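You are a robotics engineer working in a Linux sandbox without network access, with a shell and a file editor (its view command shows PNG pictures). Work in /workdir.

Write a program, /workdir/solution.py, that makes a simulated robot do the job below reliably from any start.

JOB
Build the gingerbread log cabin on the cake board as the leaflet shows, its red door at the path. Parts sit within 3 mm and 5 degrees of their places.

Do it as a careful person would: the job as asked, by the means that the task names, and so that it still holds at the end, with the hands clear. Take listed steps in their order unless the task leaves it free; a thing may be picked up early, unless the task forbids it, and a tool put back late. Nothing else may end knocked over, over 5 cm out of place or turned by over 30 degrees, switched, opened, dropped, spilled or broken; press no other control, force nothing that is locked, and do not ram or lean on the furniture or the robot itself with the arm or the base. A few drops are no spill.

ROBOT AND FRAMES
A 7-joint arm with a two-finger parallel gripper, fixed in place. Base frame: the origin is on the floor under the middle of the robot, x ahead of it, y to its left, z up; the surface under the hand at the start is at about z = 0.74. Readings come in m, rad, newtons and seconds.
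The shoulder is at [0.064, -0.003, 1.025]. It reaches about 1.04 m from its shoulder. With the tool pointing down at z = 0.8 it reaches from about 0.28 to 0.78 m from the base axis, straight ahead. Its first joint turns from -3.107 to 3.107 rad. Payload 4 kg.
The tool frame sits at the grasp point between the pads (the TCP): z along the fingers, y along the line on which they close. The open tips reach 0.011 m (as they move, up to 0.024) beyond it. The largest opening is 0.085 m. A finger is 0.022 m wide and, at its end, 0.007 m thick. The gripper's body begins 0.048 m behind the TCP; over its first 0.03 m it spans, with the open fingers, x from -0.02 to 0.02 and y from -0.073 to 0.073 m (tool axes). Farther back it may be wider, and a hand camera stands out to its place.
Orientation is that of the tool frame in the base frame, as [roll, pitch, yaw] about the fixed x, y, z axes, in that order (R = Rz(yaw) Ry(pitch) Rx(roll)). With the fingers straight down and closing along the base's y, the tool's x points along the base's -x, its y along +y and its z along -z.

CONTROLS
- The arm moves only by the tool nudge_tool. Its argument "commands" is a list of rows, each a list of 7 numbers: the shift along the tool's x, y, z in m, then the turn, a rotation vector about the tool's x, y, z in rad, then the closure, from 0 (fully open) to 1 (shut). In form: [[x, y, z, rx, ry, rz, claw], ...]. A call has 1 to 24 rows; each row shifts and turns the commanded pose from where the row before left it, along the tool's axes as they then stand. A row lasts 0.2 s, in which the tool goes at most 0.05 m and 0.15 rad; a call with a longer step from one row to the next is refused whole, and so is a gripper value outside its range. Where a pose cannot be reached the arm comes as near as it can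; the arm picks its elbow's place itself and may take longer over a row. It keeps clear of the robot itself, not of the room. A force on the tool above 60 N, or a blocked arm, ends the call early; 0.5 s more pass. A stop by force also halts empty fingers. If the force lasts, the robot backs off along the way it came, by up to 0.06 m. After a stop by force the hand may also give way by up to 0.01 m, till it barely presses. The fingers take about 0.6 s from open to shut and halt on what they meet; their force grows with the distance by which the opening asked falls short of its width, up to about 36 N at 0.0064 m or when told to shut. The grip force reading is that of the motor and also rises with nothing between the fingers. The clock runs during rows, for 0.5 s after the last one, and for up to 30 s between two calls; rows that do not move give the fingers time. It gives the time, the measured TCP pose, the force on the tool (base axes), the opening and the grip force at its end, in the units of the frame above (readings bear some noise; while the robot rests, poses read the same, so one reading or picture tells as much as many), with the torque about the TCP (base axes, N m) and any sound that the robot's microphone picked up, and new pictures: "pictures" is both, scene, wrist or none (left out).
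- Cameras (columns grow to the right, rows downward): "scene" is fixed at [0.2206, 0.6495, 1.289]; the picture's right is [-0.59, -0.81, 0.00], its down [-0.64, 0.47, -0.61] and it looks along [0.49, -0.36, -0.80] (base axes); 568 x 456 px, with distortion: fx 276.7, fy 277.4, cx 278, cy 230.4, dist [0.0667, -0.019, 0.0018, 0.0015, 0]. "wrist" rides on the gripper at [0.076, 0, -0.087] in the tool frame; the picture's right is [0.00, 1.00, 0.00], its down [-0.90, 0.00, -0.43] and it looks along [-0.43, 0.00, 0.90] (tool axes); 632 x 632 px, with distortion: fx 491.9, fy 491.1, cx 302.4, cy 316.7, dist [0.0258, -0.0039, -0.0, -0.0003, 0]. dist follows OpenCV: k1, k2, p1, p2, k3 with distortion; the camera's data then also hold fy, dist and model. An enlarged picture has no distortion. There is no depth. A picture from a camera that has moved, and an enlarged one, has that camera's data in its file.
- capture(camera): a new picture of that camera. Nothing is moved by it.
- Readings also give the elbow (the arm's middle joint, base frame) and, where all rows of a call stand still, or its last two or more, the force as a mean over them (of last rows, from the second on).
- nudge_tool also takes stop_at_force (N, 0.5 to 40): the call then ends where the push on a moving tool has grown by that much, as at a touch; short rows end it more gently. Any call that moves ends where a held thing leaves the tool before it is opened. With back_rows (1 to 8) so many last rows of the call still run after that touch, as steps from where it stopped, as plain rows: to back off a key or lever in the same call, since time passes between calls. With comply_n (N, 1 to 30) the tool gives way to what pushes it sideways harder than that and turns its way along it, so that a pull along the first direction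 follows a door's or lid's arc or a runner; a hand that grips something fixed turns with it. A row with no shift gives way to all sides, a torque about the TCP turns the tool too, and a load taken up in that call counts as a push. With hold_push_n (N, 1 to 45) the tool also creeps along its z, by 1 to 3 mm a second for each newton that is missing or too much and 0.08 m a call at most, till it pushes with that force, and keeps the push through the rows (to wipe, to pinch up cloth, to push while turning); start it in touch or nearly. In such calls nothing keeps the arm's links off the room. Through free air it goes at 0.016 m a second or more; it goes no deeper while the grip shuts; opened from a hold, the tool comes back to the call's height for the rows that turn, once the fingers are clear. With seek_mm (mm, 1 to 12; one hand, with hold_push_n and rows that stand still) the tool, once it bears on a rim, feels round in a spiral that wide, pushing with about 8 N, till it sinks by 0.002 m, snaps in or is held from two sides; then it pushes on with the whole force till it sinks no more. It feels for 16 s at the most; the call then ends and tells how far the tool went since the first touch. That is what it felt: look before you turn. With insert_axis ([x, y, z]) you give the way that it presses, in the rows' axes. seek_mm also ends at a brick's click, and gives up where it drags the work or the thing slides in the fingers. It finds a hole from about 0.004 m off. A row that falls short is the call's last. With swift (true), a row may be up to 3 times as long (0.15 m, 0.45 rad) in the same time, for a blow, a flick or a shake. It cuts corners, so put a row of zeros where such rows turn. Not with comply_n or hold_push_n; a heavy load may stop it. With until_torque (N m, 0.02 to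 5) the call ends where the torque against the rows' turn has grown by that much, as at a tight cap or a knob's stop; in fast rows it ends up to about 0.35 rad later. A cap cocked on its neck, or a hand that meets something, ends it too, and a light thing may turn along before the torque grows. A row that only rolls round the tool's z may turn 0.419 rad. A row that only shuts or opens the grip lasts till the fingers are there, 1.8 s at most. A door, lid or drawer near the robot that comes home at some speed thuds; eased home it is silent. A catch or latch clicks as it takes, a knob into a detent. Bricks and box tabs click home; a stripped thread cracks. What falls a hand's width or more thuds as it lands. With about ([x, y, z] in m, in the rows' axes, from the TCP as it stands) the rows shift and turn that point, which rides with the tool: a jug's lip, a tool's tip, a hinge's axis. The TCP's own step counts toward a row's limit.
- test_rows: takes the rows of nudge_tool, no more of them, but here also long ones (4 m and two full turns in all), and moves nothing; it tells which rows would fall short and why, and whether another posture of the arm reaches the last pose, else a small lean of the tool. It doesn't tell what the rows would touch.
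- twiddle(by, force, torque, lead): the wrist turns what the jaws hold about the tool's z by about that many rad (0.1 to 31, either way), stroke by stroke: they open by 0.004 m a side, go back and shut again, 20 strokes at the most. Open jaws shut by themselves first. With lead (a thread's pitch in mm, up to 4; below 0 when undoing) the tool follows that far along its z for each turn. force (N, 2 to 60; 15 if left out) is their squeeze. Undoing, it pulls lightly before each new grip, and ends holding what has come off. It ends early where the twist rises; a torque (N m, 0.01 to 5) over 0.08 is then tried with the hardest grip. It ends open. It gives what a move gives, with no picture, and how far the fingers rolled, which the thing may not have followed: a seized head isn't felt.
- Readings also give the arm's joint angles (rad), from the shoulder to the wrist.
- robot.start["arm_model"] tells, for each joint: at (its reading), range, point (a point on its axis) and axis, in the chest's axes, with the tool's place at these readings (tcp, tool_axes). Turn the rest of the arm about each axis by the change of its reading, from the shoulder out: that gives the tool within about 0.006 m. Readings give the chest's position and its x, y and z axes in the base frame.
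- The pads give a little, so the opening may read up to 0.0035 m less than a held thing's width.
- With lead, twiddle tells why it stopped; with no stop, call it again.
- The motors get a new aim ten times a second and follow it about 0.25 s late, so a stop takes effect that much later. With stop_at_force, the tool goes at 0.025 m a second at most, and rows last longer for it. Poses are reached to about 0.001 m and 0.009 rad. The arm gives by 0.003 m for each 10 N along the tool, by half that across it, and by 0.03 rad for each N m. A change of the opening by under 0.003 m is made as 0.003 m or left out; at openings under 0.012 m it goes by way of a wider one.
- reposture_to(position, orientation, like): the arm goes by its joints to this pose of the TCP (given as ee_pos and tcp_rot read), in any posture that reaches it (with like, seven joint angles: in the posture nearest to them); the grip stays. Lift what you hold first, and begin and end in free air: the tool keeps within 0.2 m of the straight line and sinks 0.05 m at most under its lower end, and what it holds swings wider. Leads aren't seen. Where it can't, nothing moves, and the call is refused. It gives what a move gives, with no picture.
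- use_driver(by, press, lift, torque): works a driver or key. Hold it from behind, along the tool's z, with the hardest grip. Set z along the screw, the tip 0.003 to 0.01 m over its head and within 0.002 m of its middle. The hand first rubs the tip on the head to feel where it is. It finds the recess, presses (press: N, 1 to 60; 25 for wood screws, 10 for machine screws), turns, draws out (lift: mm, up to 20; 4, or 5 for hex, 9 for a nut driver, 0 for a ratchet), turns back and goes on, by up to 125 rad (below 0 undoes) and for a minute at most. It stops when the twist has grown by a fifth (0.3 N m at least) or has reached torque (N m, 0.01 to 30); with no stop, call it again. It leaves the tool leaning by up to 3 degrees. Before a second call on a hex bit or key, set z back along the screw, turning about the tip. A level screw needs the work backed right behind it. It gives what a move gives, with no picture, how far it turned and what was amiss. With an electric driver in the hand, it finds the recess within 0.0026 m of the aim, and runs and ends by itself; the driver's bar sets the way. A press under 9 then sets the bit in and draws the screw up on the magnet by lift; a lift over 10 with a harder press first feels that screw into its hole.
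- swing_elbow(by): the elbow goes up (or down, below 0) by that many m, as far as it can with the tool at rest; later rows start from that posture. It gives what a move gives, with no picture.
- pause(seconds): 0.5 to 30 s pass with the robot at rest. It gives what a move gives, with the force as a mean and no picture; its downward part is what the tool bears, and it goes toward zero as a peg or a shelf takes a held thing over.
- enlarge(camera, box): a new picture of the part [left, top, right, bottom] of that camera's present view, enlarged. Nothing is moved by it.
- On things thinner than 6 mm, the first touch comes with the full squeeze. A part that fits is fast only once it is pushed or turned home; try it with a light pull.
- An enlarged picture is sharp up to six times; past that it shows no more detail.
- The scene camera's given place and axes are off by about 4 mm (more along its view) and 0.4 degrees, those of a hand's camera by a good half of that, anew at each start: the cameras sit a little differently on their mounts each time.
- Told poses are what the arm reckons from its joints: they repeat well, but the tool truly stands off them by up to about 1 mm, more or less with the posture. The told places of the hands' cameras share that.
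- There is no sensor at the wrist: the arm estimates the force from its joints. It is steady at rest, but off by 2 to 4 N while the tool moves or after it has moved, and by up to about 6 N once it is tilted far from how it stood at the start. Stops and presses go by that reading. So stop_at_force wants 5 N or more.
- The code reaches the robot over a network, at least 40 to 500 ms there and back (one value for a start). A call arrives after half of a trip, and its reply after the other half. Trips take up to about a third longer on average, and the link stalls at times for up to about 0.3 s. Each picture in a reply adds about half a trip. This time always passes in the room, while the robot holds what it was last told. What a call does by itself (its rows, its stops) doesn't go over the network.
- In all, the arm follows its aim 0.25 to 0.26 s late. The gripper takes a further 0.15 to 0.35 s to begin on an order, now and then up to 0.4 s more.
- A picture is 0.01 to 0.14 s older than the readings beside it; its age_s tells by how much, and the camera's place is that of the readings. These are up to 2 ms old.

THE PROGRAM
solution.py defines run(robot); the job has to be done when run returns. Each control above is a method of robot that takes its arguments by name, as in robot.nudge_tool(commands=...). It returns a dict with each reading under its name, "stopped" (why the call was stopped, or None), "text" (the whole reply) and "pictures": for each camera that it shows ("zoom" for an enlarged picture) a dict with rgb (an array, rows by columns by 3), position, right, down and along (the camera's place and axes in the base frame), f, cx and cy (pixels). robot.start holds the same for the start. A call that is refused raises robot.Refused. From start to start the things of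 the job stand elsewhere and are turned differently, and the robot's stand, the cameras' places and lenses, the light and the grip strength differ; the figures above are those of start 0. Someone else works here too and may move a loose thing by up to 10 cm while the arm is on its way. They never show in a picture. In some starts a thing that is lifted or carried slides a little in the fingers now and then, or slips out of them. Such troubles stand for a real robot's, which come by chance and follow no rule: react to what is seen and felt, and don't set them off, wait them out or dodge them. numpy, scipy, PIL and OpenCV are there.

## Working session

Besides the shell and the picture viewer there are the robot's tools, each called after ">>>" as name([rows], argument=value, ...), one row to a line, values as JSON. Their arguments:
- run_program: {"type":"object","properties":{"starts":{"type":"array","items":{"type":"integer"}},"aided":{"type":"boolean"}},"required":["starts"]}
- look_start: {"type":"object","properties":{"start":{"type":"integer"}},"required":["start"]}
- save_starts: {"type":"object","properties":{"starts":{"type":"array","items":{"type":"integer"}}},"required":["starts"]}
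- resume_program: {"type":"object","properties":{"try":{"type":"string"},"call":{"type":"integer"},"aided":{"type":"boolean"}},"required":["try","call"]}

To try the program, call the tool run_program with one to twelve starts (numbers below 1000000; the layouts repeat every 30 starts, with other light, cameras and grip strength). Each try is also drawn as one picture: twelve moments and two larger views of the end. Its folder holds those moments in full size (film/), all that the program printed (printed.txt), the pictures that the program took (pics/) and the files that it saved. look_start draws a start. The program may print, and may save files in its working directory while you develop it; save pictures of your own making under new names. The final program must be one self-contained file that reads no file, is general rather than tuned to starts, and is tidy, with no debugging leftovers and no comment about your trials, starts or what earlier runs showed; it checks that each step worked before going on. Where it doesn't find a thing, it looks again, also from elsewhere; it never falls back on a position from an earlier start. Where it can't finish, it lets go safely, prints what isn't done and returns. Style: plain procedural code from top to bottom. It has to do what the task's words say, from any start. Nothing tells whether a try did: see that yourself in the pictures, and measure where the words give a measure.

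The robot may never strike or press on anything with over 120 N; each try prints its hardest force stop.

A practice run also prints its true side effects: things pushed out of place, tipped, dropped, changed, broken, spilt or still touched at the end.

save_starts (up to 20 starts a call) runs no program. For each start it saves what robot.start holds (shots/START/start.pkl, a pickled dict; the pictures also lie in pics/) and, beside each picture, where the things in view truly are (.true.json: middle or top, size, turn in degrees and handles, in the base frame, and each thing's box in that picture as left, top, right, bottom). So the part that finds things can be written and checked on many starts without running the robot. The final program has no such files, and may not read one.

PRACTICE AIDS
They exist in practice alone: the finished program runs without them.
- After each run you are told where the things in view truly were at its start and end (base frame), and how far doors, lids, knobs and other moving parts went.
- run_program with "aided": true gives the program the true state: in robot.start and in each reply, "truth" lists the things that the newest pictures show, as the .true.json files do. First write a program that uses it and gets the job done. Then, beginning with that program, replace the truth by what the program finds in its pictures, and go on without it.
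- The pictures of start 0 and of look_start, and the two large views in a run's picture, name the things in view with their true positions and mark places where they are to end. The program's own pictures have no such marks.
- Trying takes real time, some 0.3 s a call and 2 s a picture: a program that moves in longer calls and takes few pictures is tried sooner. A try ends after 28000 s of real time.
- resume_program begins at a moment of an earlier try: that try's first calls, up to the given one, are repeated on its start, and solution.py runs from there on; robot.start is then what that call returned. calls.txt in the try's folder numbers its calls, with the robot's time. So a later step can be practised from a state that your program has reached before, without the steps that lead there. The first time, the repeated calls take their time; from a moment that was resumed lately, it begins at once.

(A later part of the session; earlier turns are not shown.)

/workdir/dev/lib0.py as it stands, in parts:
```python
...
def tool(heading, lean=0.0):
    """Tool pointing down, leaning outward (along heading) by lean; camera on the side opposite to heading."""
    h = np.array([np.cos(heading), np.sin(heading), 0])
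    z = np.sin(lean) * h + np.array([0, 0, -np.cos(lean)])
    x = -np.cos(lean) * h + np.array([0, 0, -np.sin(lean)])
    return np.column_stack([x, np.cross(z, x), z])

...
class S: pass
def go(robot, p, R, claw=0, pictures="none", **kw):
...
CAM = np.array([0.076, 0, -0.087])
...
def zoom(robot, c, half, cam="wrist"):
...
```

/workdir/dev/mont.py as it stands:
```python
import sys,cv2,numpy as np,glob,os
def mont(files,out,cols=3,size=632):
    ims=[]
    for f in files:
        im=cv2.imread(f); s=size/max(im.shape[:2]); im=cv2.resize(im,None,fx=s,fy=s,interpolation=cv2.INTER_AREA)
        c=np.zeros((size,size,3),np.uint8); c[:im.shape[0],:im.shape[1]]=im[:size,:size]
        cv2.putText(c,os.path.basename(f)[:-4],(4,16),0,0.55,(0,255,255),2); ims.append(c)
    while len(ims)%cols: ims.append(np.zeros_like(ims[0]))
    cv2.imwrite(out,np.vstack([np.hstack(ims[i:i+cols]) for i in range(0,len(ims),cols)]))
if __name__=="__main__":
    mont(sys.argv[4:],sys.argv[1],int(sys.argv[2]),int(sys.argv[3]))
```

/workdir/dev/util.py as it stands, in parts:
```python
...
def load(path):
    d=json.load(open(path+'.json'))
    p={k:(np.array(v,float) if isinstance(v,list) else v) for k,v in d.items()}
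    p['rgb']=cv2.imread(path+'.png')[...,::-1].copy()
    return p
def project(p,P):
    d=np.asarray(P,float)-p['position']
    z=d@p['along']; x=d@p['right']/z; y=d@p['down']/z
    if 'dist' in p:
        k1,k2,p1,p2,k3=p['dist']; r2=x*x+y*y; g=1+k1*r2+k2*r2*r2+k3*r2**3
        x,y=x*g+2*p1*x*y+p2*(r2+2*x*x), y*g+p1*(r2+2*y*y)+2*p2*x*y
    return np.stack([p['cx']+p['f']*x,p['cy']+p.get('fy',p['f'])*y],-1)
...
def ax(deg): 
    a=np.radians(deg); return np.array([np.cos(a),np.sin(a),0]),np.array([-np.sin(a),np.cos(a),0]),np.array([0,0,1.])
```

```bash
cd /workdir; d=$(ls -d runs/*|tail -1); cat $d/printed.txt; python3 dev/mont.py dev/a.png 3 632 $(ls $d/pics/*wrist.png | sed -n 2,5p) $(ls $d/pics/*wrist.png | tail -2); python3 dev/mont.py dev/b.png 3 568 $d/pics/*zoom.png
```

```text
go [0.35 0.35 1.1 ] err [-0.0001 -0.0004 -0.0003] [-0.0036 -0.002  -0.0006] None [0.984, 0.335, 0.161, 1.278, -0.051, 1.531, 1.264] [-0.6, -2.3, 0.1]
go [0.2921 0.4977 1.1088] err [ 0.0001 -0.0003  0.0002] [ 0.0071 -0.      0.0031] None [1.326, 0.25, 0.267, 1.468, -0.112, 0.988, 0.091] [0.2, -1.8, -1.4]
go [0.5099 0.315  1.1088] err [0.0005 0.0001 0.0007] [ 0.0008 -0.0031  0.0017] None [0.972, 0.264, 0.492, 1.466, -0.194, 1.007, 0.157] [-0.6, -1.5, -0.5]
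go [0.6071 0.0479 1.1088] err [-0.0001  0.0007  0.0011] [-0.0013  0.0029 -0.0007] None [0.602, 0.278, 0.7, 1.48, -0.272, 1.009, 0.22] [0.5, -0.7, -0.5]
go [ 0.5761 -0.1878  1.1088] err [ 0.0005  0.     -0.0005] [-0.0003 -0.0041 -0.0028] None [0.264, 0.309, 0.857, 1.478, -0.356, 1.035, 0.29] [1.9, 0.3, 0.0]
go [0.55 0.2  1.  ] err [ 0.0006 -0.0002 -0.0002] [-0.0086 -0.004   0.0032] None [0.581, 0.565, 0.344, 1.257, -0.18, 1.344, 1.145] [-0.7, -1.9, -1.2]
go [0.55 0.25 0.9 ] err [-0.0003  0.0001  0.0005] [ 0.0036 -0.002  -0.0017] None [0.653, 0.702, 0.332, 1.344, -0.236, 1.136, 1.103] [1.4, -1.6, 0.3]
[0, 0, 0, 0, 0, 0] [-0.15 -0.28  0.2 ] [-2.  4. -0.] [1.0, -1.7, 0.4] 19.4
[0, 0, 0, 0, 0, 0] [-0.25 -0.26  0.2 ] [-2.  4. -0.] [1.0, -1.7, 0.4] 20.5
[0.0003, 0, 0, 0, 0, 0] [ 0.69 -0.12  0.1 ] [-2.  4. -0.] [0.1, -2.0, 0.3] 21.5
[0.0003, 0, 0, 0, 0, 0] [ 0.71 -0.02  0.1 ] [-2.  4. -0.] [0.1, -1.9, 0.5] 22.7
[0.0003, 0, 0, 0, 0, 0] [ 0.71 -0.02  0.1 ] [-2.  4. -0.] [0.1, -1.9, 0.4] 23.8
[0.0003, 0, 0, 0, 0, 0] [ 0.71 -0.02  0.1 ] [-2.  4. -0.] [0.1, -2.0, 0.4] 24.8
[0.0003, 0, 0, 0, 0, 0] [ 2.35 -0.51  0.2 ] [-2.  4. -0.] [0.5, -1.9, -0.8] 25.9
[-0.0003, 0, 0, 0, 0, 0] [ 2.17 -0.38  0.2 ] [-2.  4. -0.] [0.6, -1.9, -0.8] 27.0
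[-0.0003, 0, 0, 0, 0, 0] [ 0.82  0.06 -0.  ] [-2.  4. -0.] [0.0, -2.3, -0.7] 28.1
[-0.0003, 0, 0, 0, 0, 0] [ 0.92  0.04 -0.  ] [-2.  4. -0.] [-0.1, -2.2, -0.7] 29.2
[-0.0003, 0, 0, 0, 0, 0] [ 0.92  0.04 -0.  ] [-2.  4. -0.] [-0.1, -2.2, -0.7] 30.3
[-0.0003, 0, 0, 0, 0, 0] [-0.13 -0.18  0.2 ] [-2.  4. -0.] [-0.5, -1.3, -0.9] 31.4
[0, 0.0005, 0, 0, 0, 0] [-0.05 -0.29  0.2 ] [-2.  4. -0.] [-0.5, -1.3, -0.9] 32.5
[0, 0.0005, 0, 0, 0, 0] [0.27 0.97 0.2 ] [ 0.  4. -0.] [-0.3, -1.0, -1.3] 33.6
[0, 0.0005, 0, 0, 0, 0] [0.37 0.95 0.1 ] [-2.  4. -0.] [-0.3, -1.0, -1.3] 34.7
[0, 0.0005, 0, 0, 0, 0] [-0.18  1.86  0.09] [-2.  4. -0.] [-0.3, -1.6, -1.2] 35.8
[0, -0.0005, 0, 0, 0, 0] [0.45 0.84 0.2 ] [-2.  4. -0.] [-0.7, -2.2, -1.0] 36.9
[0, -0.0005, 0, 0, 0, 0] [0.37 0.95 0.1 ] [-2.  4. -0.] [-0.6, -2.2, -1.0] 38.1
[0, -0.0005, 0, 0, 0, 0] [0.37 0.95 0.2 ] [-2.  4. -0.] [-0.7, -2.2, -0.9] 39.1
[0, -0.0005, 0, 0, 0, 0] [ 0.81 -0.04  0.4 ] [-2.  4. -0.] [-0.5, -2.4, -0.4] 40.2
[0, 0, 0, 0, 0, 0.003] [0.72 0.08 0.4 ] [-2.  4. -0.] [-0.4, -2.5, -0.4] 41.3
[0, 0, 0, 0, 0, 0.003] [-0.17 -0.38  0.2 ] [-2.  4.  9.] [0.1, -2.4, 0.0] 42.5
[0, 0, 0, 0, 0, 0.003] [-0.17 -0.38  0.2 ] [-2.  4.  9.] [0.1, -2.4, 0.0] 43.6
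[0, 0, 0, 0, 0, 0.003] [-0.17 -0.38  0.2 ] [-2.  4.  9.] [0.1, -2.5, 0.0] 44.7
[0, 0, 0, 0, 0, -0.003] [-0.17 -0.38  0.2 ] [-2.  4.  9.] [0.1, -2.4, 0.0] 45.8
[0, 0, 0, 0, 0, -0.003] [-0.17 -0.38  0.2 ] [-2.  4.  9.] [0.1, -2.4, 0.0] 46.9
[0, 0, 0, 0, 0, -0.003] [-0.17 -0.38  0.2 ] [-2.  4.  9.] [0.1, -2.4, -0.1] 48.0
[0, 0, 0, 0, 0, -0.003] [-0.27 -0.36  0.2 ] [-2.  4. -0.] [0.1, -1.8, 0.6] 49.1
[0, 0, 0.005, 0, 0, 0] [-0.14 -0.26  5.9 ] [ 0.  2. -0.] [0.4, -1.8, 0.6] 50.2
[0, 0, 0.005, 0, 0, 0] [ 0.12  0.02 10.2 ] [ 0.  2. -0.] [-0.8, -1.7, 0.8] 51.3
[0, 0, 0.005, 0, 0, 0] [ 0.6  -0.75 15.5 ] [ 0.  2. -0.] [-2.1, -1.4, 0.0] 52.4
[0, 0, -0.005, 0, 0, 0] [-0.08  0.05  9.4 ] [-2.  4. -0.] [-0.6, -1.4, -0.6] 53.5
[0, 0, -0.005, 0, 0, 0] [-0.2  -0.05  5.  ] [-2.  4. -0.] [-0.5, -2.2, -0.5] 54.6
[0, 0, -0.005, 0, 0, 0] [-0.38 -0.44  0.3 ] [-2.  4. -0.] [-0.8, -2.3, -0.2] 55.7
time_s: 55.7
ee_pos: [0.5492, 0.2498, 0.9002]
tcp_rot: [-3.14, -0.002, 1.398]
contact_force: [-0.8, -2.3, -0.2]
moment: [0.23, -0.19, -0.09]
grip_width: 0.0853
finger_force: 0.1
joint angles: [0.648, 0.7, 0.323, 1.349, -0.23, 1.131, 1.101]
elbow: [0.281, 0.1601, 1.345]
joints allow a turn about the tool's z of: [4.712, -2.793]
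chest position: [-0.0001, 0.0001, 1.0247]
chest axes: [[1.0, 0.0, 0.0], [0.0, 1.0, 0.0], [0.0, 0.0, 1.0]]
go [0.4 0.5 1. ] err [-0.0002  0.0003  0.0008] [ 0.0006 -0.005   0.0035] None [1.147, 0.785, 0.45, 0.867, -0.312, 1.55, 0.131] [-0.2, -1.6, -1.0]
go [0.4 0.5 1. ] err [ 0.0012  0.0002 -0.0004] [-0.0056  0.002  -0.0067] None [1.014, 0.759, 0.112, 0.88, -0.079, 1.501, 1.592] [-0.1, -0.9, -1.6]
0 0.0853 0.1
go [0.4 0.5 1. ] err [-0.0007  0.0004 -0.0002] [ 0.0036  0.002  -0.0037] None [1.016, 0.764, 0.112, 0.869, -0.079, 1.515, 1.587] [0.8, -0.3, -0.2]
0.6 0.034 0.1
go [0.4 0.5 1. ] err [ 0.0001 -0.0005  0.0007] [-0.0066  0.002   0.0053] None [1.016, 0.754, 0.113, 0.883, -0.08, 1.501, 1.58] [1.4, 0.1, -1.2]
0.85 0.0132 0.0
go [0.4 0.5 1. ] err [ 0.0003 -0.0002 -0.0003] [ 0.0016 -0.007  -0.0037] None [1.021, 0.764, 0.115, 0.869, -0.072, 1.515, 1.583] [1.3, 0.0, -1.5]
1 0.0 27.2
{'stopped': None, 'text': 'would fall short: row 2 (row 2: joint 4 at its end (1 is at the shoulder); short by 0.201 m and 0.0 rad; no clear posture reaches the last pose from here)', 'would fall short': 'row 2 (row 2: joint 4 at its end (1 is at the shoulder); short by 0.201 m and 0.0 rad; no clear posture reaches the last pose from here)'}
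{'stopped': None, 'text': 'every row is in reach', 'every row is in reach': ''}
{'stopped': None, 'text': 'would fall short: row 1 (row 1: joint 6, 7 at its end (1 is at the shoulder); short by 0.001 m and 0.419 rad; another posture of the arm reaches the last pose)', 'would fall short': 'row 1 (row 1: joint 6, 7 at its end (1 is at the shoulder); short by 0.001 m and 0.419 rad; another posture of the arm reaches the last pose)'}
```

View /workdir/dev/a.png

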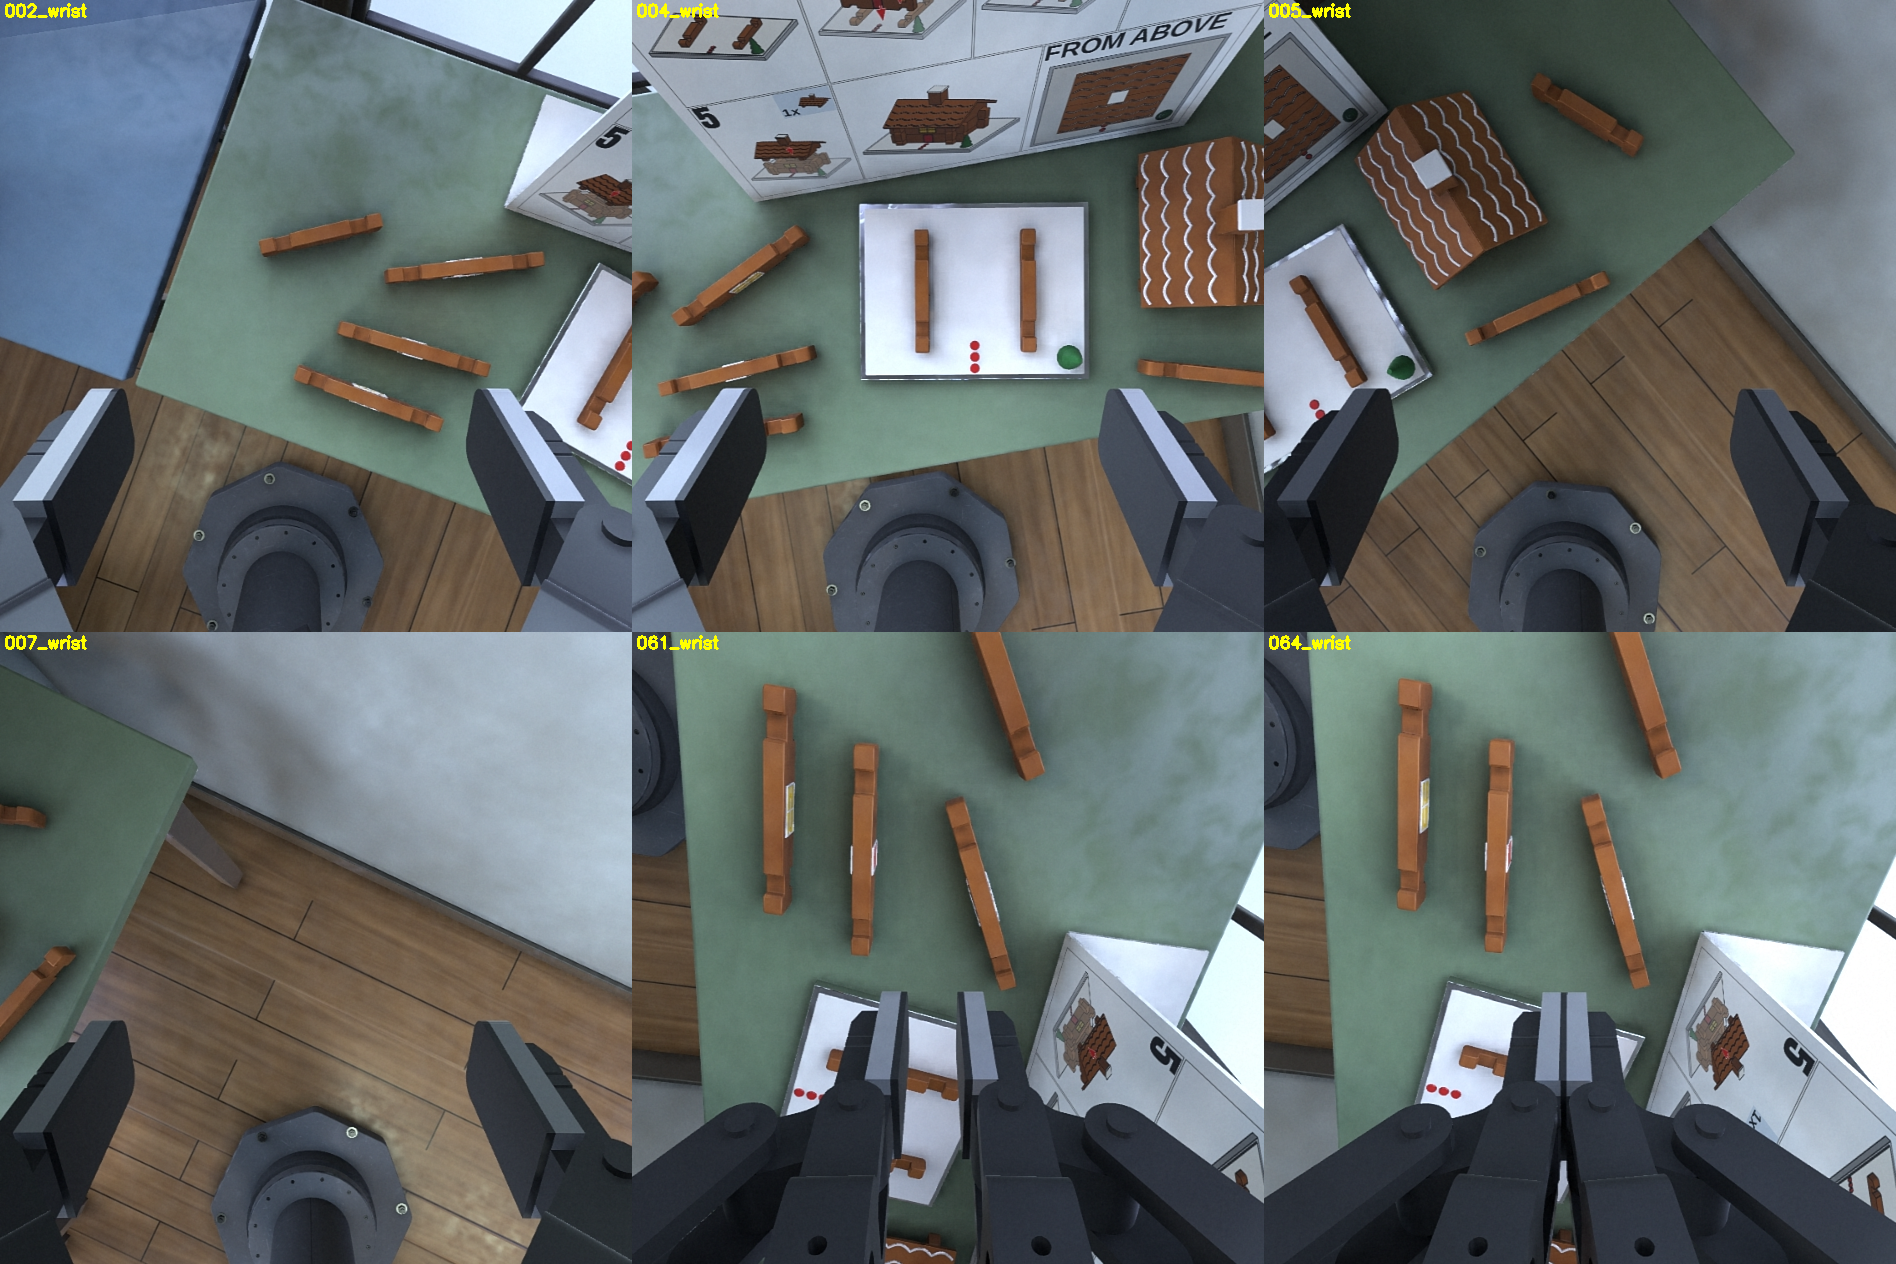

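View /workdir/dev/b.png

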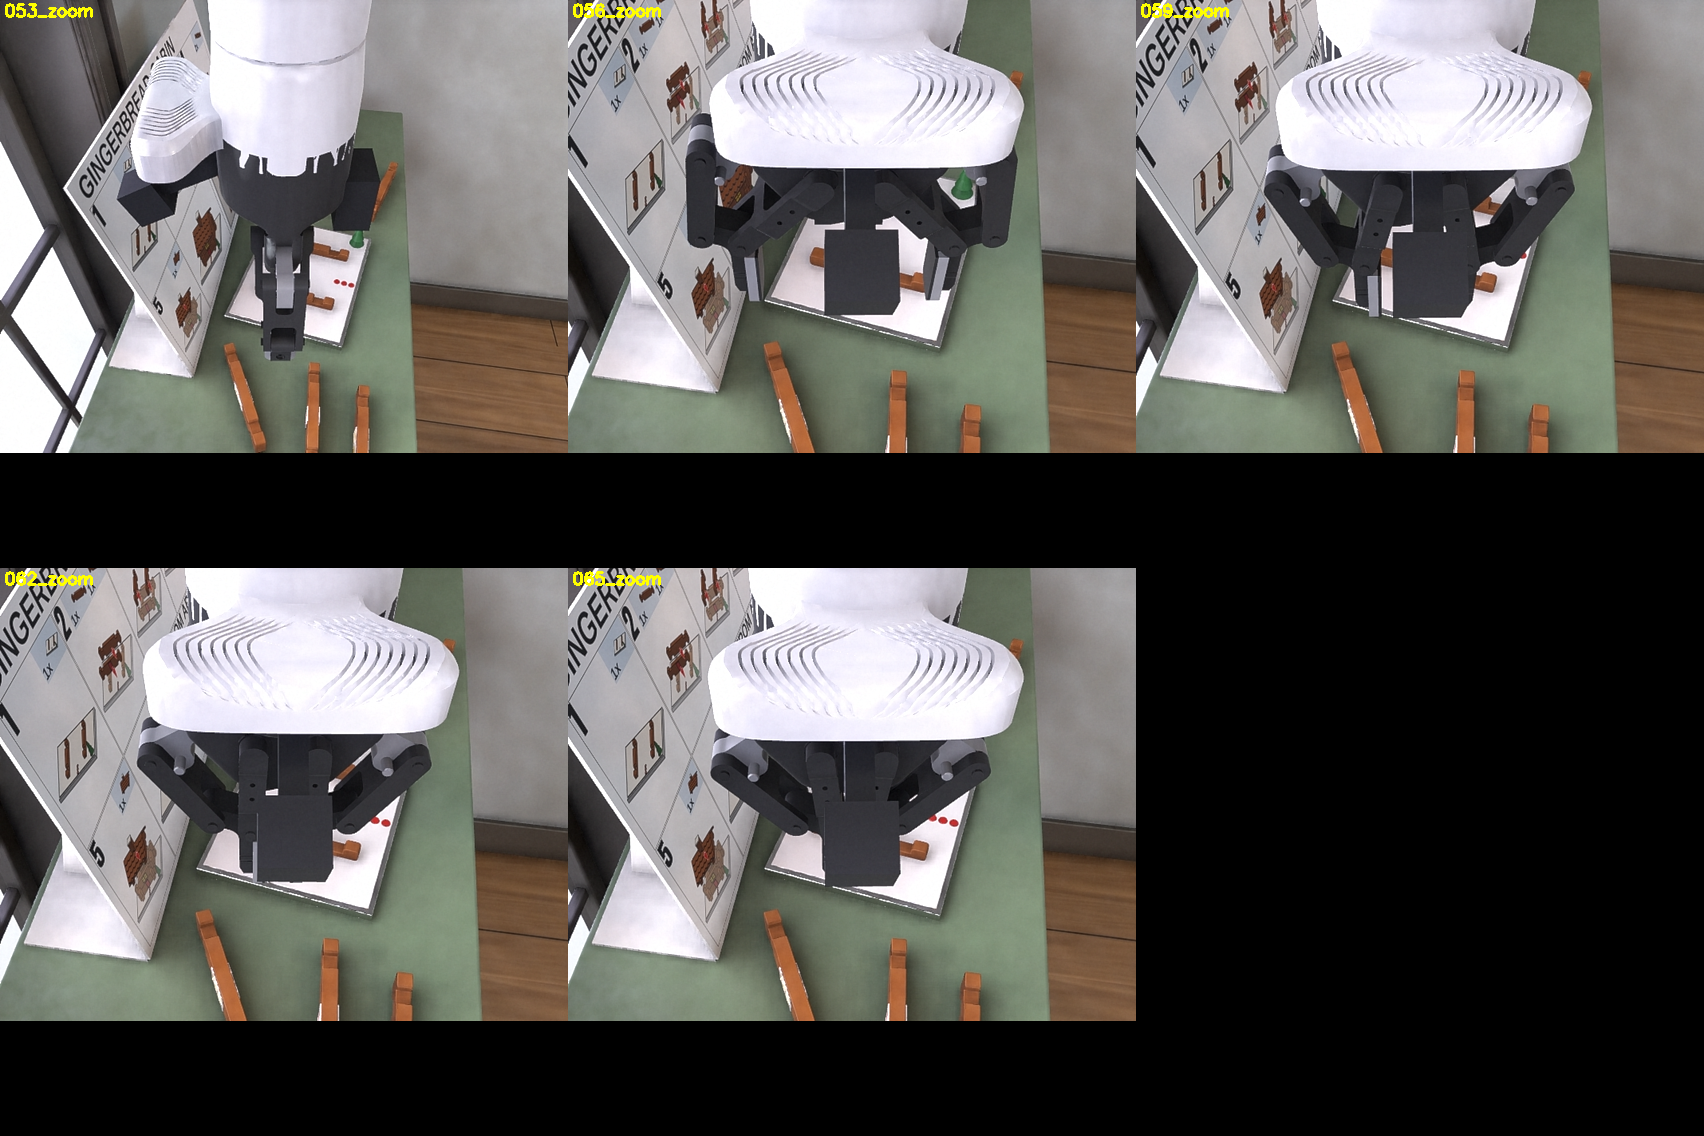

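```bash
cd /workdir/dev; cat > t2.py <<'EOF'
from util import *
import pickle
for i in range(20):
    s=pickle.load(open(f'../shots/{i}/start.pkl','rb')); p=s['pictures']['wrist']
    T=json.load(open(f'../shots/{i}/pics/000_wrist.true.json'))['things']
    im=p['rgb'].astype(float)+2
    a=np.log(im[...,0]/im[...,1]); b=np.log(im[...,1]/im[...,2])
    def at(P):
        q=project(p,P).round().astype(int).reshape(-1,2); ok=(q>2).all(1)&(q<629).all(1)&((q[:,1]<385)|((q[:,0]>140)&(q[:,0]<460)))
        q=q[ok]
        if len(q)<3: return None
        return im[q[:,1],q[:,0]]
    out={'log':[],'board':[],'table':[]}
    for t in T:
        x,y,z=ax(t['yaw']); c=np.array(t['centre'])
        if 'log' in t['name']:
            v=at(c+0.008*z+np.linspace(-.03,.03,20)[:,None]*x)
            if v is not None: out['log'].append(v)
        if 'board' in t['name']:
            v=at(c-0.014*z+np.linspace(-.03,.06,20)[:,None]*y)
            if v is not None: out['board'].append(v)
    g=im[(a<-0.08)&(b>0.0)]
    out['table']=[g]
    s=f'{i:2d} '
    for k,v in out.items():
        if v:
            v=np.vstack(v); m=np.median(v,0); s+=f'{k} {m.astype(int)} a {np.log(m[0]/m[1]):.2f} b {np.log(m[1]/m[2]):.2f} | '
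    print(s)
    A=np.clip((cv2.GaussianBlur(a,(0,0),0.8)+0.4)/1.2,0,1); B=np.clip((cv2.GaussianBlur(b,(0,0),0.8)+0.3)/1.2,0,1)
    if i<8: globals().setdefault('ims',[]).append(np.vstack([cv2.resize(p['rgb'][...,::-1],(316,316))]+[cv2.resize(cv2.applyColorMap((X*255).astype(np.uint8),cv2.COLORMAP_TURBO),(316,316)) for X in (A,B)]))
cv2.imwrite('a.png',np.hstack([ims[k] for k in (0,2,3,5,6,7)]))
EOF
python3 t2.py
```

```text
 0 log [173 115  80] a 0.41 b 0.36 | board [205 215 238] a -0.05 b -0.10 | table [110 135 124] a -0.20 b 0.08 | 
 1 log [163 104  69] a 0.45 b 0.41 | board [203 197 201] a 0.03 b -0.02 | table [114 129 108] a -0.12 b 0.18 | 
 2 log [147  86  51] a 0.53 b 0.53 | board [213 206 212] a 0.03 b -0.03 | table [107 121 103] a -0.12 b 0.16 | 
 3 log [128  75  45] a 0.53 b 0.51 | table [102 114  97] a -0.11 b 0.16 | 
 4 table [ 98 114  99] a -0.15 b 0.14 | 
 5 log [167 100  61] a 0.51 b 0.50 | table [82 96 72] a -0.16 b 0.29 | 
 6 log [154  95  57] a 0.48 b 0.51 | board [205 204 215] a 0.00 b -0.05 | table [ 97 114 100] a -0.16 b 0.13 | 
 7 log [169 105  71] a 0.48 b 0.39 | board [197 187 188] a 0.05 b -0.01 | table [116 128 107] a -0.10 b 0.18 | 
 8 log [227 147  95] a 0.43 b 0.44 | board [257 257 257] a 0.00 b 0.00 | table [160 183 159] a -0.13 b 0.14 | 
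 9 log [151  94  57] a 0.47 b 0.50 | board [210 203 213] a 0.03 b -0.05 | table [118 134 121] a -0.13 b 0.10 | 
10 log [151  89  51] a 0.53 b 0.56 | board [230 223 230] a 0.03 b -0.03 | table [115 128 107] a -0.11 b 0.18 | 
11 log [138  83  50] a 0.51 b 0.51 | board [184 177 185] a 0.04 b -0.04 | table [ 92 104  90] a -0.12 b 0.14 | 
12 log [79 48 28] a 0.50 b 0.54 | board [215 213 222] a 0.01 b -0.04 | table [ 88 100  87] a -0.13 b 0.14 | 
13 log [180 111  68] a 0.49 b 0.49 | board [222 222 237] a 0.00 b -0.07 | table [119 138 121] a -0.15 b 0.13 | 
14 log [113  66  38] a 0.53 b 0.56 | table [88 98 81] a -0.11 b 0.19 | 
15 log [178 111  66] a 0.47 b 0.52 | board [216 209 214] a 0.03 b -0.02 | table [137 154 136] a -0.12 b 0.12 | 
16 log [106  62  36] a 0.53 b 0.55 | board [213 204 205] a 0.04 b -0.00 | table [83 91 75] a -0.09 b 0.19 | 
17 log [159  96  55] a 0.50 b 0.56 | board [192 178 177] a 0.08 b 0.01 | table [112 123  98] a -0.09 b 0.23 | 
18 log [196 128  78] a 0.43 b 0.49 | board [235 231 240] a 0.02 b -0.04 | table [139 159 135] a -0.13 b 0.16 | 
19 log [139  83  51] a 0.52 b 0.49 | table [ 95 105  88] a -0.10 b 0.18 | 
```

View /workdir/dev/a.png

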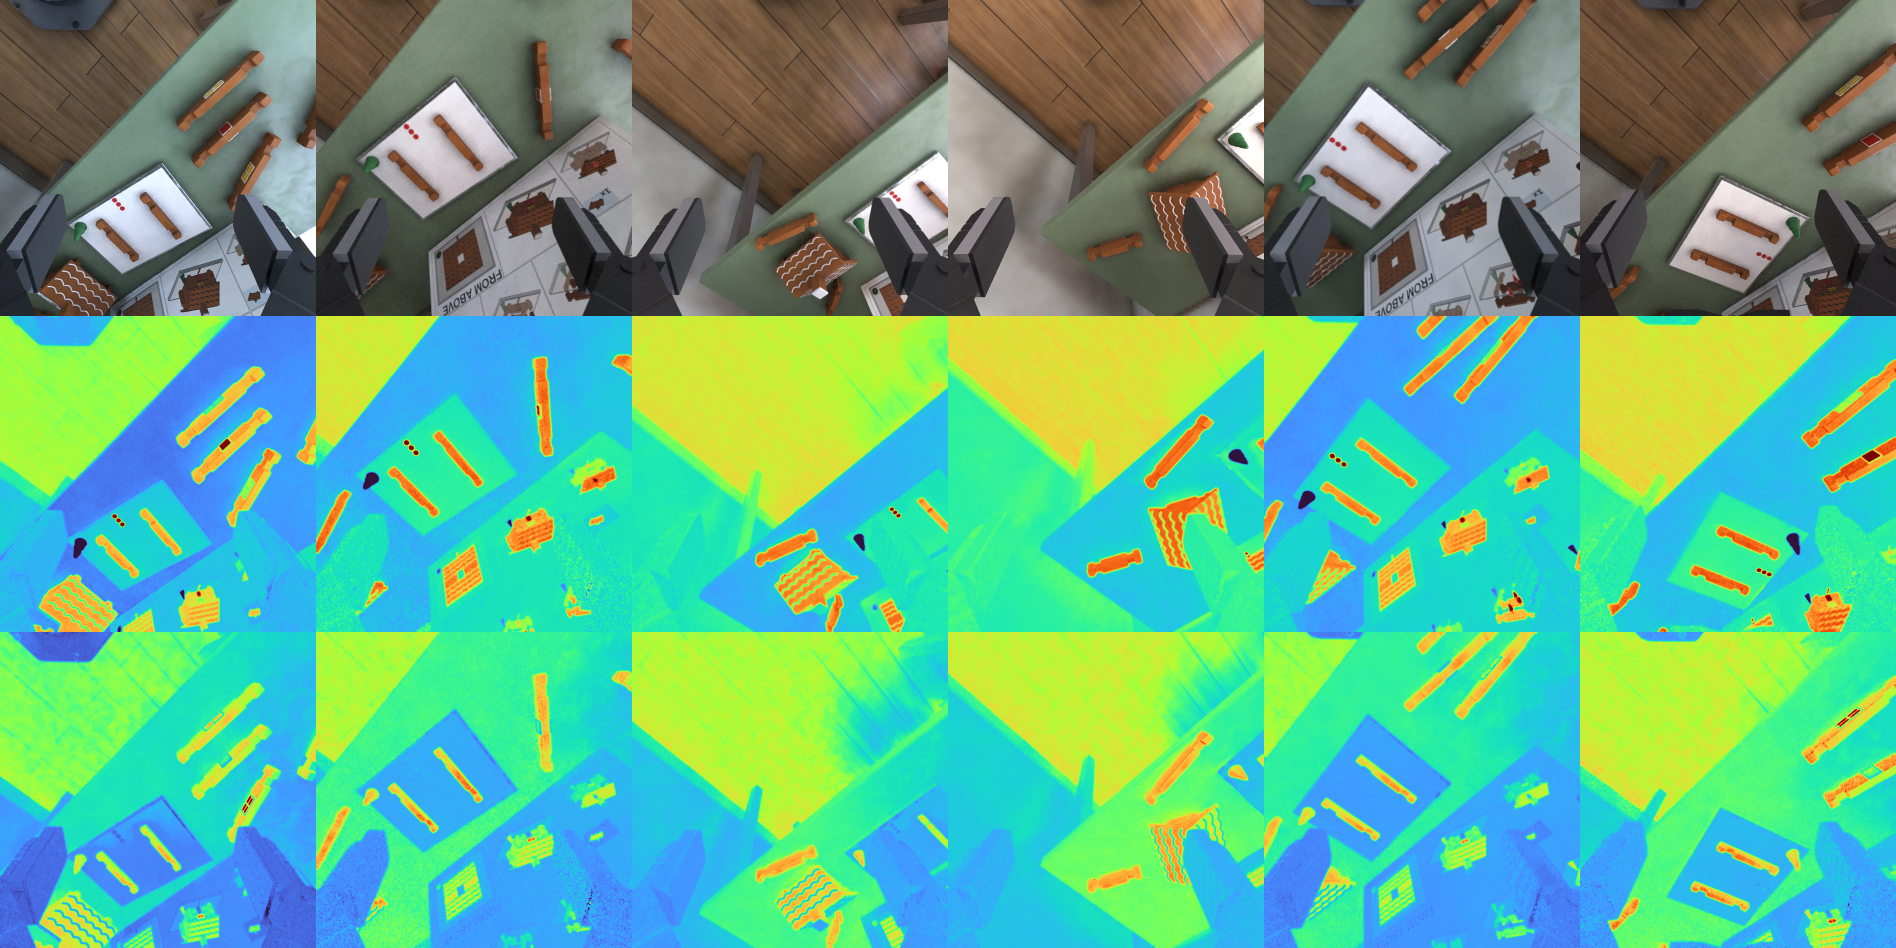

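```bash
cd /workdir; cat dev/lib0.py > solution.py; cat >> solution.py <<'EOF'

def still(robot, claw=0):
    S.r = robot.nudge_tool(commands=[[0] * 6 + [claw]], pictures="wrist")
def look(robot, c, heading, lean, dist, up=0.25):
    R = tool(np.radians(heading), np.radians(lean))
    along = R @ np.array([-0.43, 0, 0.9]); down = R @ np.array([-0.9, 0, -0.43])
    d = along - up * down; d /= np.linalg.norm(d)
    go(robot, np.array(c) - dist * d - R @ CAM, R); still(robot)

def run(robot):
    S.r = robot.start
    b = np.array([0.574, 0.313, 0.75]); f = np.array([0.745, 0.169, 0.775])
    go(robot, [0.45, 0.25, 1.0], tool(np.radians(-40), 0))
    for h, l, d in ((-40, 0, 0.25), (-80, -10, 0.2), (-145, -25, 0.25), (-145, -45, 0.22), (-210, -10, 0.2), (-250, 0, 0.25)):
        look(robot, b, h, l, d)
    go(robot, [0.55, 0.15, 1.0], tool(np.radians(-160), -0.4))
    look(robot, f, -143, -25, 0.25)
    look(robot, f, -143, -60, 0.25); zoom(robot, f, 0.08)
    look(robot, f, -143, -90, 0.27, 0.2); zoom(robot, f, 0.08)
    go(robot, [0.55, 0.1, 1.0], tool(np.radians(-160), -0.4))
    look(robot, f, -190, -55, 0.25); zoom(robot, f, 0.09)
    go(robot, [0.55, 0.1, 1.0], tool(np.radians(-160), -0.2))
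    go(robot, [0.55, 0.2, 1.0], tool(np.radians(-60), 0))
    look(robot, f, -53, 25, 0.25); zoom(robot, f, 0.09)
    go(robot, [0.45, 0.25, 1.0], tool(np.radians(-60), 0))
    go(robot, [0.42, 0.55, 1.05], tool(np.radians(-45), 0.5)); still(robot)
    go(robot, [0.4, 0.4, 1.0], tool(np.radians(-90), 0))
    # aim steps
    for k in range(14):
        S.r = robot.nudge_tool(commands=[[0.0003, 0, 0, 0, 0, 0, 0]], pictures="none"); print(S.r["ee_pos"], S.r["tcp_rot"], S.r["joint angles"])
    for k in range(10):
        S.r = robot.nudge_tool(commands=[[0, 0, 0, 0, 0, 0.002, 0]], pictures="none"); print(S.r["ee_pos"], S.r["tcp_rot"], S.r["joint angles"])
EOF
```

```text
(no output)
```

>>> run_program(starts=[0], aided=true)

```text
start 0: the program ran to its end; ended at 101 s after 59 calls; force stops 0; side effects: none; picture: runs/006_start0/film.png
truly, at the start (base frame, m): cake board middle [0.574, 0.313, 0.764], turned -55.0 degrees; door log middle [0.384, 0.454, 0.754], turned -41.0 degrees; long log middle [0.642, 0.079, 0.754], turned 119.0 degrees; short log middle [0.35, 0.587, 0.754], turned -12.0 degrees; window log middle [0.326, 0.429, 0.754], turned -45.0 degrees; short log middle [0.829, 0.049, 0.754], turned 64.0 degrees; window log middle [0.459, 0.502, 0.754], turned 161.0 degrees; cabin roof middle [0.745, 0.169, 0.784], turned 37.0 degrees; cabin leaflet middle [0.712, 0.43, 0.888], turned -45.0 degrees
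truly, at the end (base frame, m): cake board middle [0.574, 0.313, 0.764], turned -55.0 degrees; door log middle [0.384, 0.454, 0.754], turned -41.0 degrees; long log middle [0.642, 0.079, 0.754], turned 119.0 degrees; short log middle [0.35, 0.587, 0.754], turned -12.0 degrees; window log middle [0.326, 0.429, 0.754], turned -45.0 degrees; short log middle [0.829, 0.049, 0.754], turned 64.0 degrees; window log middle [0.459, 0.502, 0.754], turned 161.0 degrees; cabin roof middle [0.745, 0.169, 0.784], turned 37.0 degrees; cabin leaflet middle [0.712, 0.43, 0.888], turned -45.0 degrees
3, -0.1]
go [0.4 0.4 1. ] err [-0.0003  0.0003  0.0007] [-0.0016 -0.001   0.0018] None [0.682, 0.574, -0.33, 1.25, 0.183, 1.346, 0.565] [-0.2, -0.8, -1.2]
[0.3999, 0.4001, 0.9997] [3.142, 0.003, 1.571] [0.682, 0.576, -0.328, 1.25, 0.183, 1.347, 0.567]
[0.3999, 0.4001, 0.9997] [3.142, 0.003, 1.571] [0.682, 0.576, -0.328, 1.25, 0.183, 1.347, 0.567]
[0.4004, 0.4011, 0.9997] [3.142, 0.003, 1.571] [0.684, 0.579, -0.328, 1.244, 0.185, 1.349, 0.567]
[0.4004, 0.401, 0.9997] [3.142, 0.003, 1.571] [0.684, 0.579, -0.328, 1.244, 0.185, 1.349, 0.567]
[0.3994, 0.4015, 0.9995] [3.142, 0.003, 1.571] [0.686, 0.579, -0.328, 1.244, 0.185, 1.349, 0.565]
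[0.3996, 0.4014, 0.9996] [3.142, 0.003, 1.571] [0.686, 0.579, -0.328, 1.244, 0.185, 1.349, 0.565]
[0.4003, 0.4022, 0.9999] [3.142, 0.003, 1.571] [0.686, 0.581, -0.328, 1.241, 0.185, 1.351, 0.565]
[0.4001, 0.4019, 1.0002] [3.142, 0.003, 1.571] [0.686, 0.579, -0.328, 1.243, 0.185, 1.351, 0.565]
[0.4001, 0.4019, 1.0001] [3.142, 0.003, 1.571] [0.686, 0.579, -0.328, 1.243, 0.185, 1.351, 0.565]
[0.3997, 0.4035, 1.0] [3.142, 0.003, 1.571] [0.689, 0.583, -0.328, 1.237, 0.185, 1.353, 0.564]
[0.3998, 0.4034, 1.0] [3.142, 0.003, 1.571] [0.688, 0.583, -0.328, 1.237, 0.185, 1.353, 0.564]
[0.3998, 0.4034, 1.0] [3.142, 0.003, 1.571] [0.688, 0.583, -0.328, 1.237, 0.185, 1.353, 0.564]
[0.3998, 0.4034, 1.0] [3.142, 0.003, 1.571] [0.688, 0.583, -0.328, 1.237, 0.185, 1.353, 0.564]
[0.4002, 0.4042, 1.0001] [3.142, 0.003, 1.571] [0.689, 0.585, -0.328, 1.234, 0.185, 1.354, 0.564]
[0.4002, 0.4041, 1.0001] [3.142, 0.003, 1.571] [0.689, 0.585, -0.328, 1.234, 0.185, 1.354, 0.564]
[0.4002, 0.4041, 1.0001] [3.142, 0.003, 1.571] [0.689, 0.585, -0.328, 1.234, 0.185, 1.354, 0.564]
[0.4002, 0.4041, 1.0001] [-3.141, 0.003, 1.562] [0.691, 0.585, -0.326, 1.234, 0.183, 1.354, 0.555]
[0.4002, 0.4041, 1.0001] [-3.141, 0.003, 1.562] [0.691, 0.585, -0.326, 1.234, 0.185, 1.354, 0.557]
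[0.4002, 0.4041, 1.0001] [-3.141, 0.003, 1.562] [0.691, 0.585, -0.326, 1.234, 0.185, 1.354, 0.557]
[0.4002, 0.4041, 1.0001] [-3.141, 0.003, 1.562] [0.691, 0.585, -0.326, 1.234, 0.185, 1.354, 0.557]
[0.4002, 0.4041, 1.0001] [-3.141, 0.003, 1.562] [0.691, 0.585, -0.326, 1.234, 0.185, 1.354, 0.557]
[0.4002, 0.4041, 1.0001] [-3.141, 0.004, 1.554] [0.691, 0.585, -0.325, 1.234, 0.183, 1.354, 0.548]
[0.4002, 0.4041, 1.0001] [-3.141, 0.004, 1.554] [0.691, 0.585, -0.325, 1.234, 0.183, 1.354, 0.548]
[0.4003, 0.4041, 1.0001] [-3.141, 0.004, 1.554] [0.691, 0.585, -0.325, 1.234, 0.183, 1.354, 0.548]
```

```bash
cd /workdir; d=$(ls -d runs/*|tail -1); cat $d/printed.txt; ls $d/pics/*.png | xargs -n1 basename | tr '\n' ' '; python3 dev/mont.py dev/a.png 3 632 $d/pics/*zoom.png $(ls $d/pics/*wrist.png | sed -n 8p) $(ls $d/pics/*wrist.png | tail -1)
```

```text
go [0.45 0.25 1.  ] err [-0.0001 -0.0006  0.0002] [-0.0056  0.005  -0.0005] None [0.681, 0.401, 0.175, 1.504, -0.079, 1.239, 1.95] [-0.5, -0.9, -1.1]
go [0.594  0.2962 0.908 ] err [ 0.0002 -0.0002  0.0005] [ 0.0056 -0.007  -0.0035] None [0.586, 0.831, 0.176, 1.038, -0.127, 1.286, 2.016] [-0.7, -0.5, -1.7]
go [0.5835 0.2593 0.8511] err [0.0001 0.0004 0.0007] [0.001  0.0055 0.0033] None [0.49, 0.805, 0.237, 1.318, -0.405, 1.044, 1.621] [1.0, -0.2, 0.6]
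go [0.4999 0.2611 0.8821] err [-0.0002  0.0004 -0.0004] [0.0015 0.0017 0.0044] None [0.82, 0.463, 0.424, 2.021, -0.784, 0.346, 0.827] [0.1, 0.8, -0.4]
go [0.4809 0.2478 0.8182] err [ 0.0009 -0.0001  0.0004] [-0.0049  0.0006  0.0013] None [-0.103, 0.89, -0.81, 2.423, -0.442, -0.873, 0.817] [-0.4, 0.2, -2.6]
go [0.5268 0.3402 0.8511] err [-0.0009  0.0005 -0.0001] [ 0.0007 -0.0065 -0.0016] None [0.311, 0.932, -0.819, 1.349, -2.267, -1.187, 1.349] [0.0, -1.8, -1.4]
go [0.5651 0.3376 0.908 ] err [-0.0001  0.0002  0.0003] [0.0046 0.002  0.0053] None [0.274, 0.941, -0.784, 1.044, -2.517, -1.368, 0.969] [-1.9, -1.9, -1.4]
go [0.55 0.15 1.  ] err [0.0001 0.0004 0.0011] [ 0.0033 -0.002  -0.0064] None [-0.56, 0.632, -1.346, 1.747, -2.241, -0.974, 2.452] [-0.8, -0.5, -0.2]
go [0.6727 0.1146 0.9071] err [ 0.0009 -0.0011 -0.0008] [-0.0032 -0.0003  0.0034] None [-0.539, 1.021, -1.272, 1.506, -2.061, -0.925, 2.929] [-0.8, 0.5, -0.6]
go [0.6253 0.0788 0.8313] err [-0.0007 -0.0001  0.001 ] [-0.0014 -0.0032 -0.0001] None [-1.011, 1.576, -1.388, 2.124, -0.661, -0.581, 2.171] [-1.1, -0.4, -0.9]
go [0.6055 0.0639 0.7654] err [0.0004 0.0003 0.0001] [ 0.0068 -0.0002 -0.0001] None [-0.962, 1.696, -0.651, 1.953, 1.339, -0.953, 0.565] [-1.4, 1.1, -3.0]
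go [0.55 0.1  1.  ] err [-0.0008 -0.0003  0.0002] [0.0046 0.009  0.0046] None [-0.26, 0.288, -0.518, 1.806, 0.131, 0.681, 0.049] [-0.5, 0.0, -1.2]
go [0.6028 0.1941 0.8442] err [-0.0009 -0.0019 -0.0013] [ 0.0009 -0.0089 -0.0032] None [1.321, 1.019, 0.981, 2.126, -0.045, -0.3, -1.028] [0.4, -1.1, 0.2]
go [0.55 0.1  1.  ] err [-0.0015  0.0008  0.0011] [-0.0036  0.004   0.0001] None [0.063, 0.358, -0.166, 1.593, 0.04, 0.993, 0.117] [1.2, -0.9, 0.2]
go [0.55 0.2  1.  ] err [ 0.0002  0.0001 -0.0016] [ 0.0016  0.002  -0.0016] None [0.094, 0.623, -0.543, 1.229, 0.311, 1.372, 1.484] [-1.8, 0.3, -1.0]
go [0.7191 0.2034 0.9292] err [ 0.0001 -0.001   0.001 ] [ 0.0043 -0.0037  0.0014] None [0.387, 0.995, -0.311, 0.754, 0.707, 1.421, 1.546] [-0.1, -1.0, -1.0]
go [0.45 0.25 1.  ] err [ 0.0004 -0.0001  0.0005] [-0.0006  0.002  -0.0036] None [0.204, 0.466, -0.557, 1.48, 0.25, 1.267, 1.311] [-1.0, -2.3, -1.0]
go [0.42 0.55 1.05] err [ 0.004  -0.0329 -0.0062] [0.0076 0.0569 0.028 ] None [1.133, 1.103, -0.312, 0.134, 0.756, 2.051, 1.335] [0.4, -0.3, -0.1]
go [0.4 0.4 1. ] err [-0.0003  0.0003  0.0007] [-0.0016 -0.001   0.0018] None [0.682, 0.574, -0.33, 1.25, 0.183, 1.346, 0.565] [-0.2, -0.8, -1.2]
[0.3999, 0.4001, 0.9997] [3.142, 0.003, 1.571] [0.682, 0.576, -0.328, 1.25, 0.183, 1.347, 0.567]
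[0.3999, 0.4001, 0.9997] [3.142, 0.003, 1.571] [0.682, 0.576, -0.328, 1.25, 0.183, 1.347, 0.567]
[0.4004, 0.4011, 0.9997] [3.142, 0.003, 1.571] [0.684, 0.579, -0.328, 1.244, 0.185, 1.349, 0.567]
[0.4004, 0.401, 0.9997] [3.142, 0.003, 1.571] [0.684, 0.579, -0.328, 1.244, 0.185, 1.349, 0.567]
[0.3994, 0.4015, 0.9995] [3.142, 0.003, 1.571] [0.686, 0.579, -0.328, 1.244, 0.185, 1.349, 0.565]
[0.3996, 0.4014, 0.9996] [3.142, 0.003, 1.571] [0.686, 0.579, -0.328, 1.244, 0.185, 1.349, 0.565]
[0.4003, 0.4022, 0.9999] [3.142, 0.003, 1.571] [0.686, 0.581, -0.328, 1.241, 0.185, 1.351, 0.565]
[0.4001, 0.4019, 1.0002] [3.142, 0.003, 1.571] [0.686, 0.579, -0.328, 1.243, 0.185, 1.351, 0.565]
[0.4001, 0.4019, 1.0001] [3.142, 0.003, 1.571] [0.686, 0.579, -0.328, 1.243, 0.185, 1.351, 0.565]
[0.3997, 0.4035, 1.0] [3.142, 0.003, 1.571] [0.689, 0.583, -0.328, 1.237, 0.185, 1.353, 0.564]
[0.3998, 0.4034, 1.0] [3.142, 0.003, 1.571] [0.688, 0.583, -0.328, 1.237, 0.185, 1.353, 0.564]
[0.3998, 0.4034, 1.0] [3.142, 0.003, 1.571] [0.688, 0.583, -0.328, 1.237, 0.185, 1.353, 0.564]
[0.3998, 0.4034, 1.0] [3.142, 0.003, 1.571] [0.688, 0.583, -0.328, 1.237, 0.185, 1.353, 0.564]
[0.4002, 0.4042, 1.0001] [3.142, 0.003, 1.571] [0.689, 0.585, -0.328, 1.234, 0.185, 1.354, 0.564]
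[0.4002, 0.4041, 1.0001] [3.142, 0.003, 1.571] [0.689, 0.585, -0.328, 1.234, 0.185, 1.354, 0.564]
[0.4002, 0.4041, 1.0001] [3.142, 0.003, 1.571] [0.689, 0.585, -0.328, 1.234, 0.185, 1.354, 0.564]
[0.4002, 0.4041, 1.0001] [-3.141, 0.003, 1.562] [0.691, 0.585, -0.326, 1.234, 0.183, 1.354, 0.555]
[0.4002, 0.4041, 1.0001] [-3.141, 0.003, 1.562] [0.691, 0.585, -0.326, 1.234, 0.185, 1.354, 0.557]
[0.4002, 0.4041, 1.0001] [-3.141, 0.003, 1.562] [0.691, 0.585, -0.326, 1.234, 0.185, 1.354, 0.557]
[0.4002, 0.4041, 1.0001] [-3.141, 0.003, 1.562] [0.691, 0.585, -0.326, 1.234, 0.185, 1.354, 0.557]
[0.4002, 0.4041, 1.0001] [-3.141, 0.003, 1.562] [0.691, 0.585, -0.326, 1.234, 0.185, 1.354, 0.557]
[0.4002, 0.4041, 1.0001] [-3.141, 0.004, 1.554] [0.691, 0.585, -0.325, 1.234, 0.183, 1.354, 0.548]
[0.4002, 0.4041, 1.0001] [-3.141, 0.004, 1.554] [0.691, 0.585, -0.325, 1.234, 0.183, 1.354, 0.548]
[0.4003, 0.4041, 1.0001] [-3.141, 0.004, 1.554] [0.691, 0.585, -0.325, 1.234, 0.183, 1.354, 0.548]
000_scene.png 000_wrist.png 003_wrist.png 006_wrist.png 009_wrist.png 011_wrist.png 014_wrist.png 017_wrist.png 021_wrist.png 023_wrist.png 024_zoom.png 028_wrist.png 029_zoom.png 033_wrist.png 035_zoom.png 040_wrist.png 041_zoom.png 045_wrist.png 
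```

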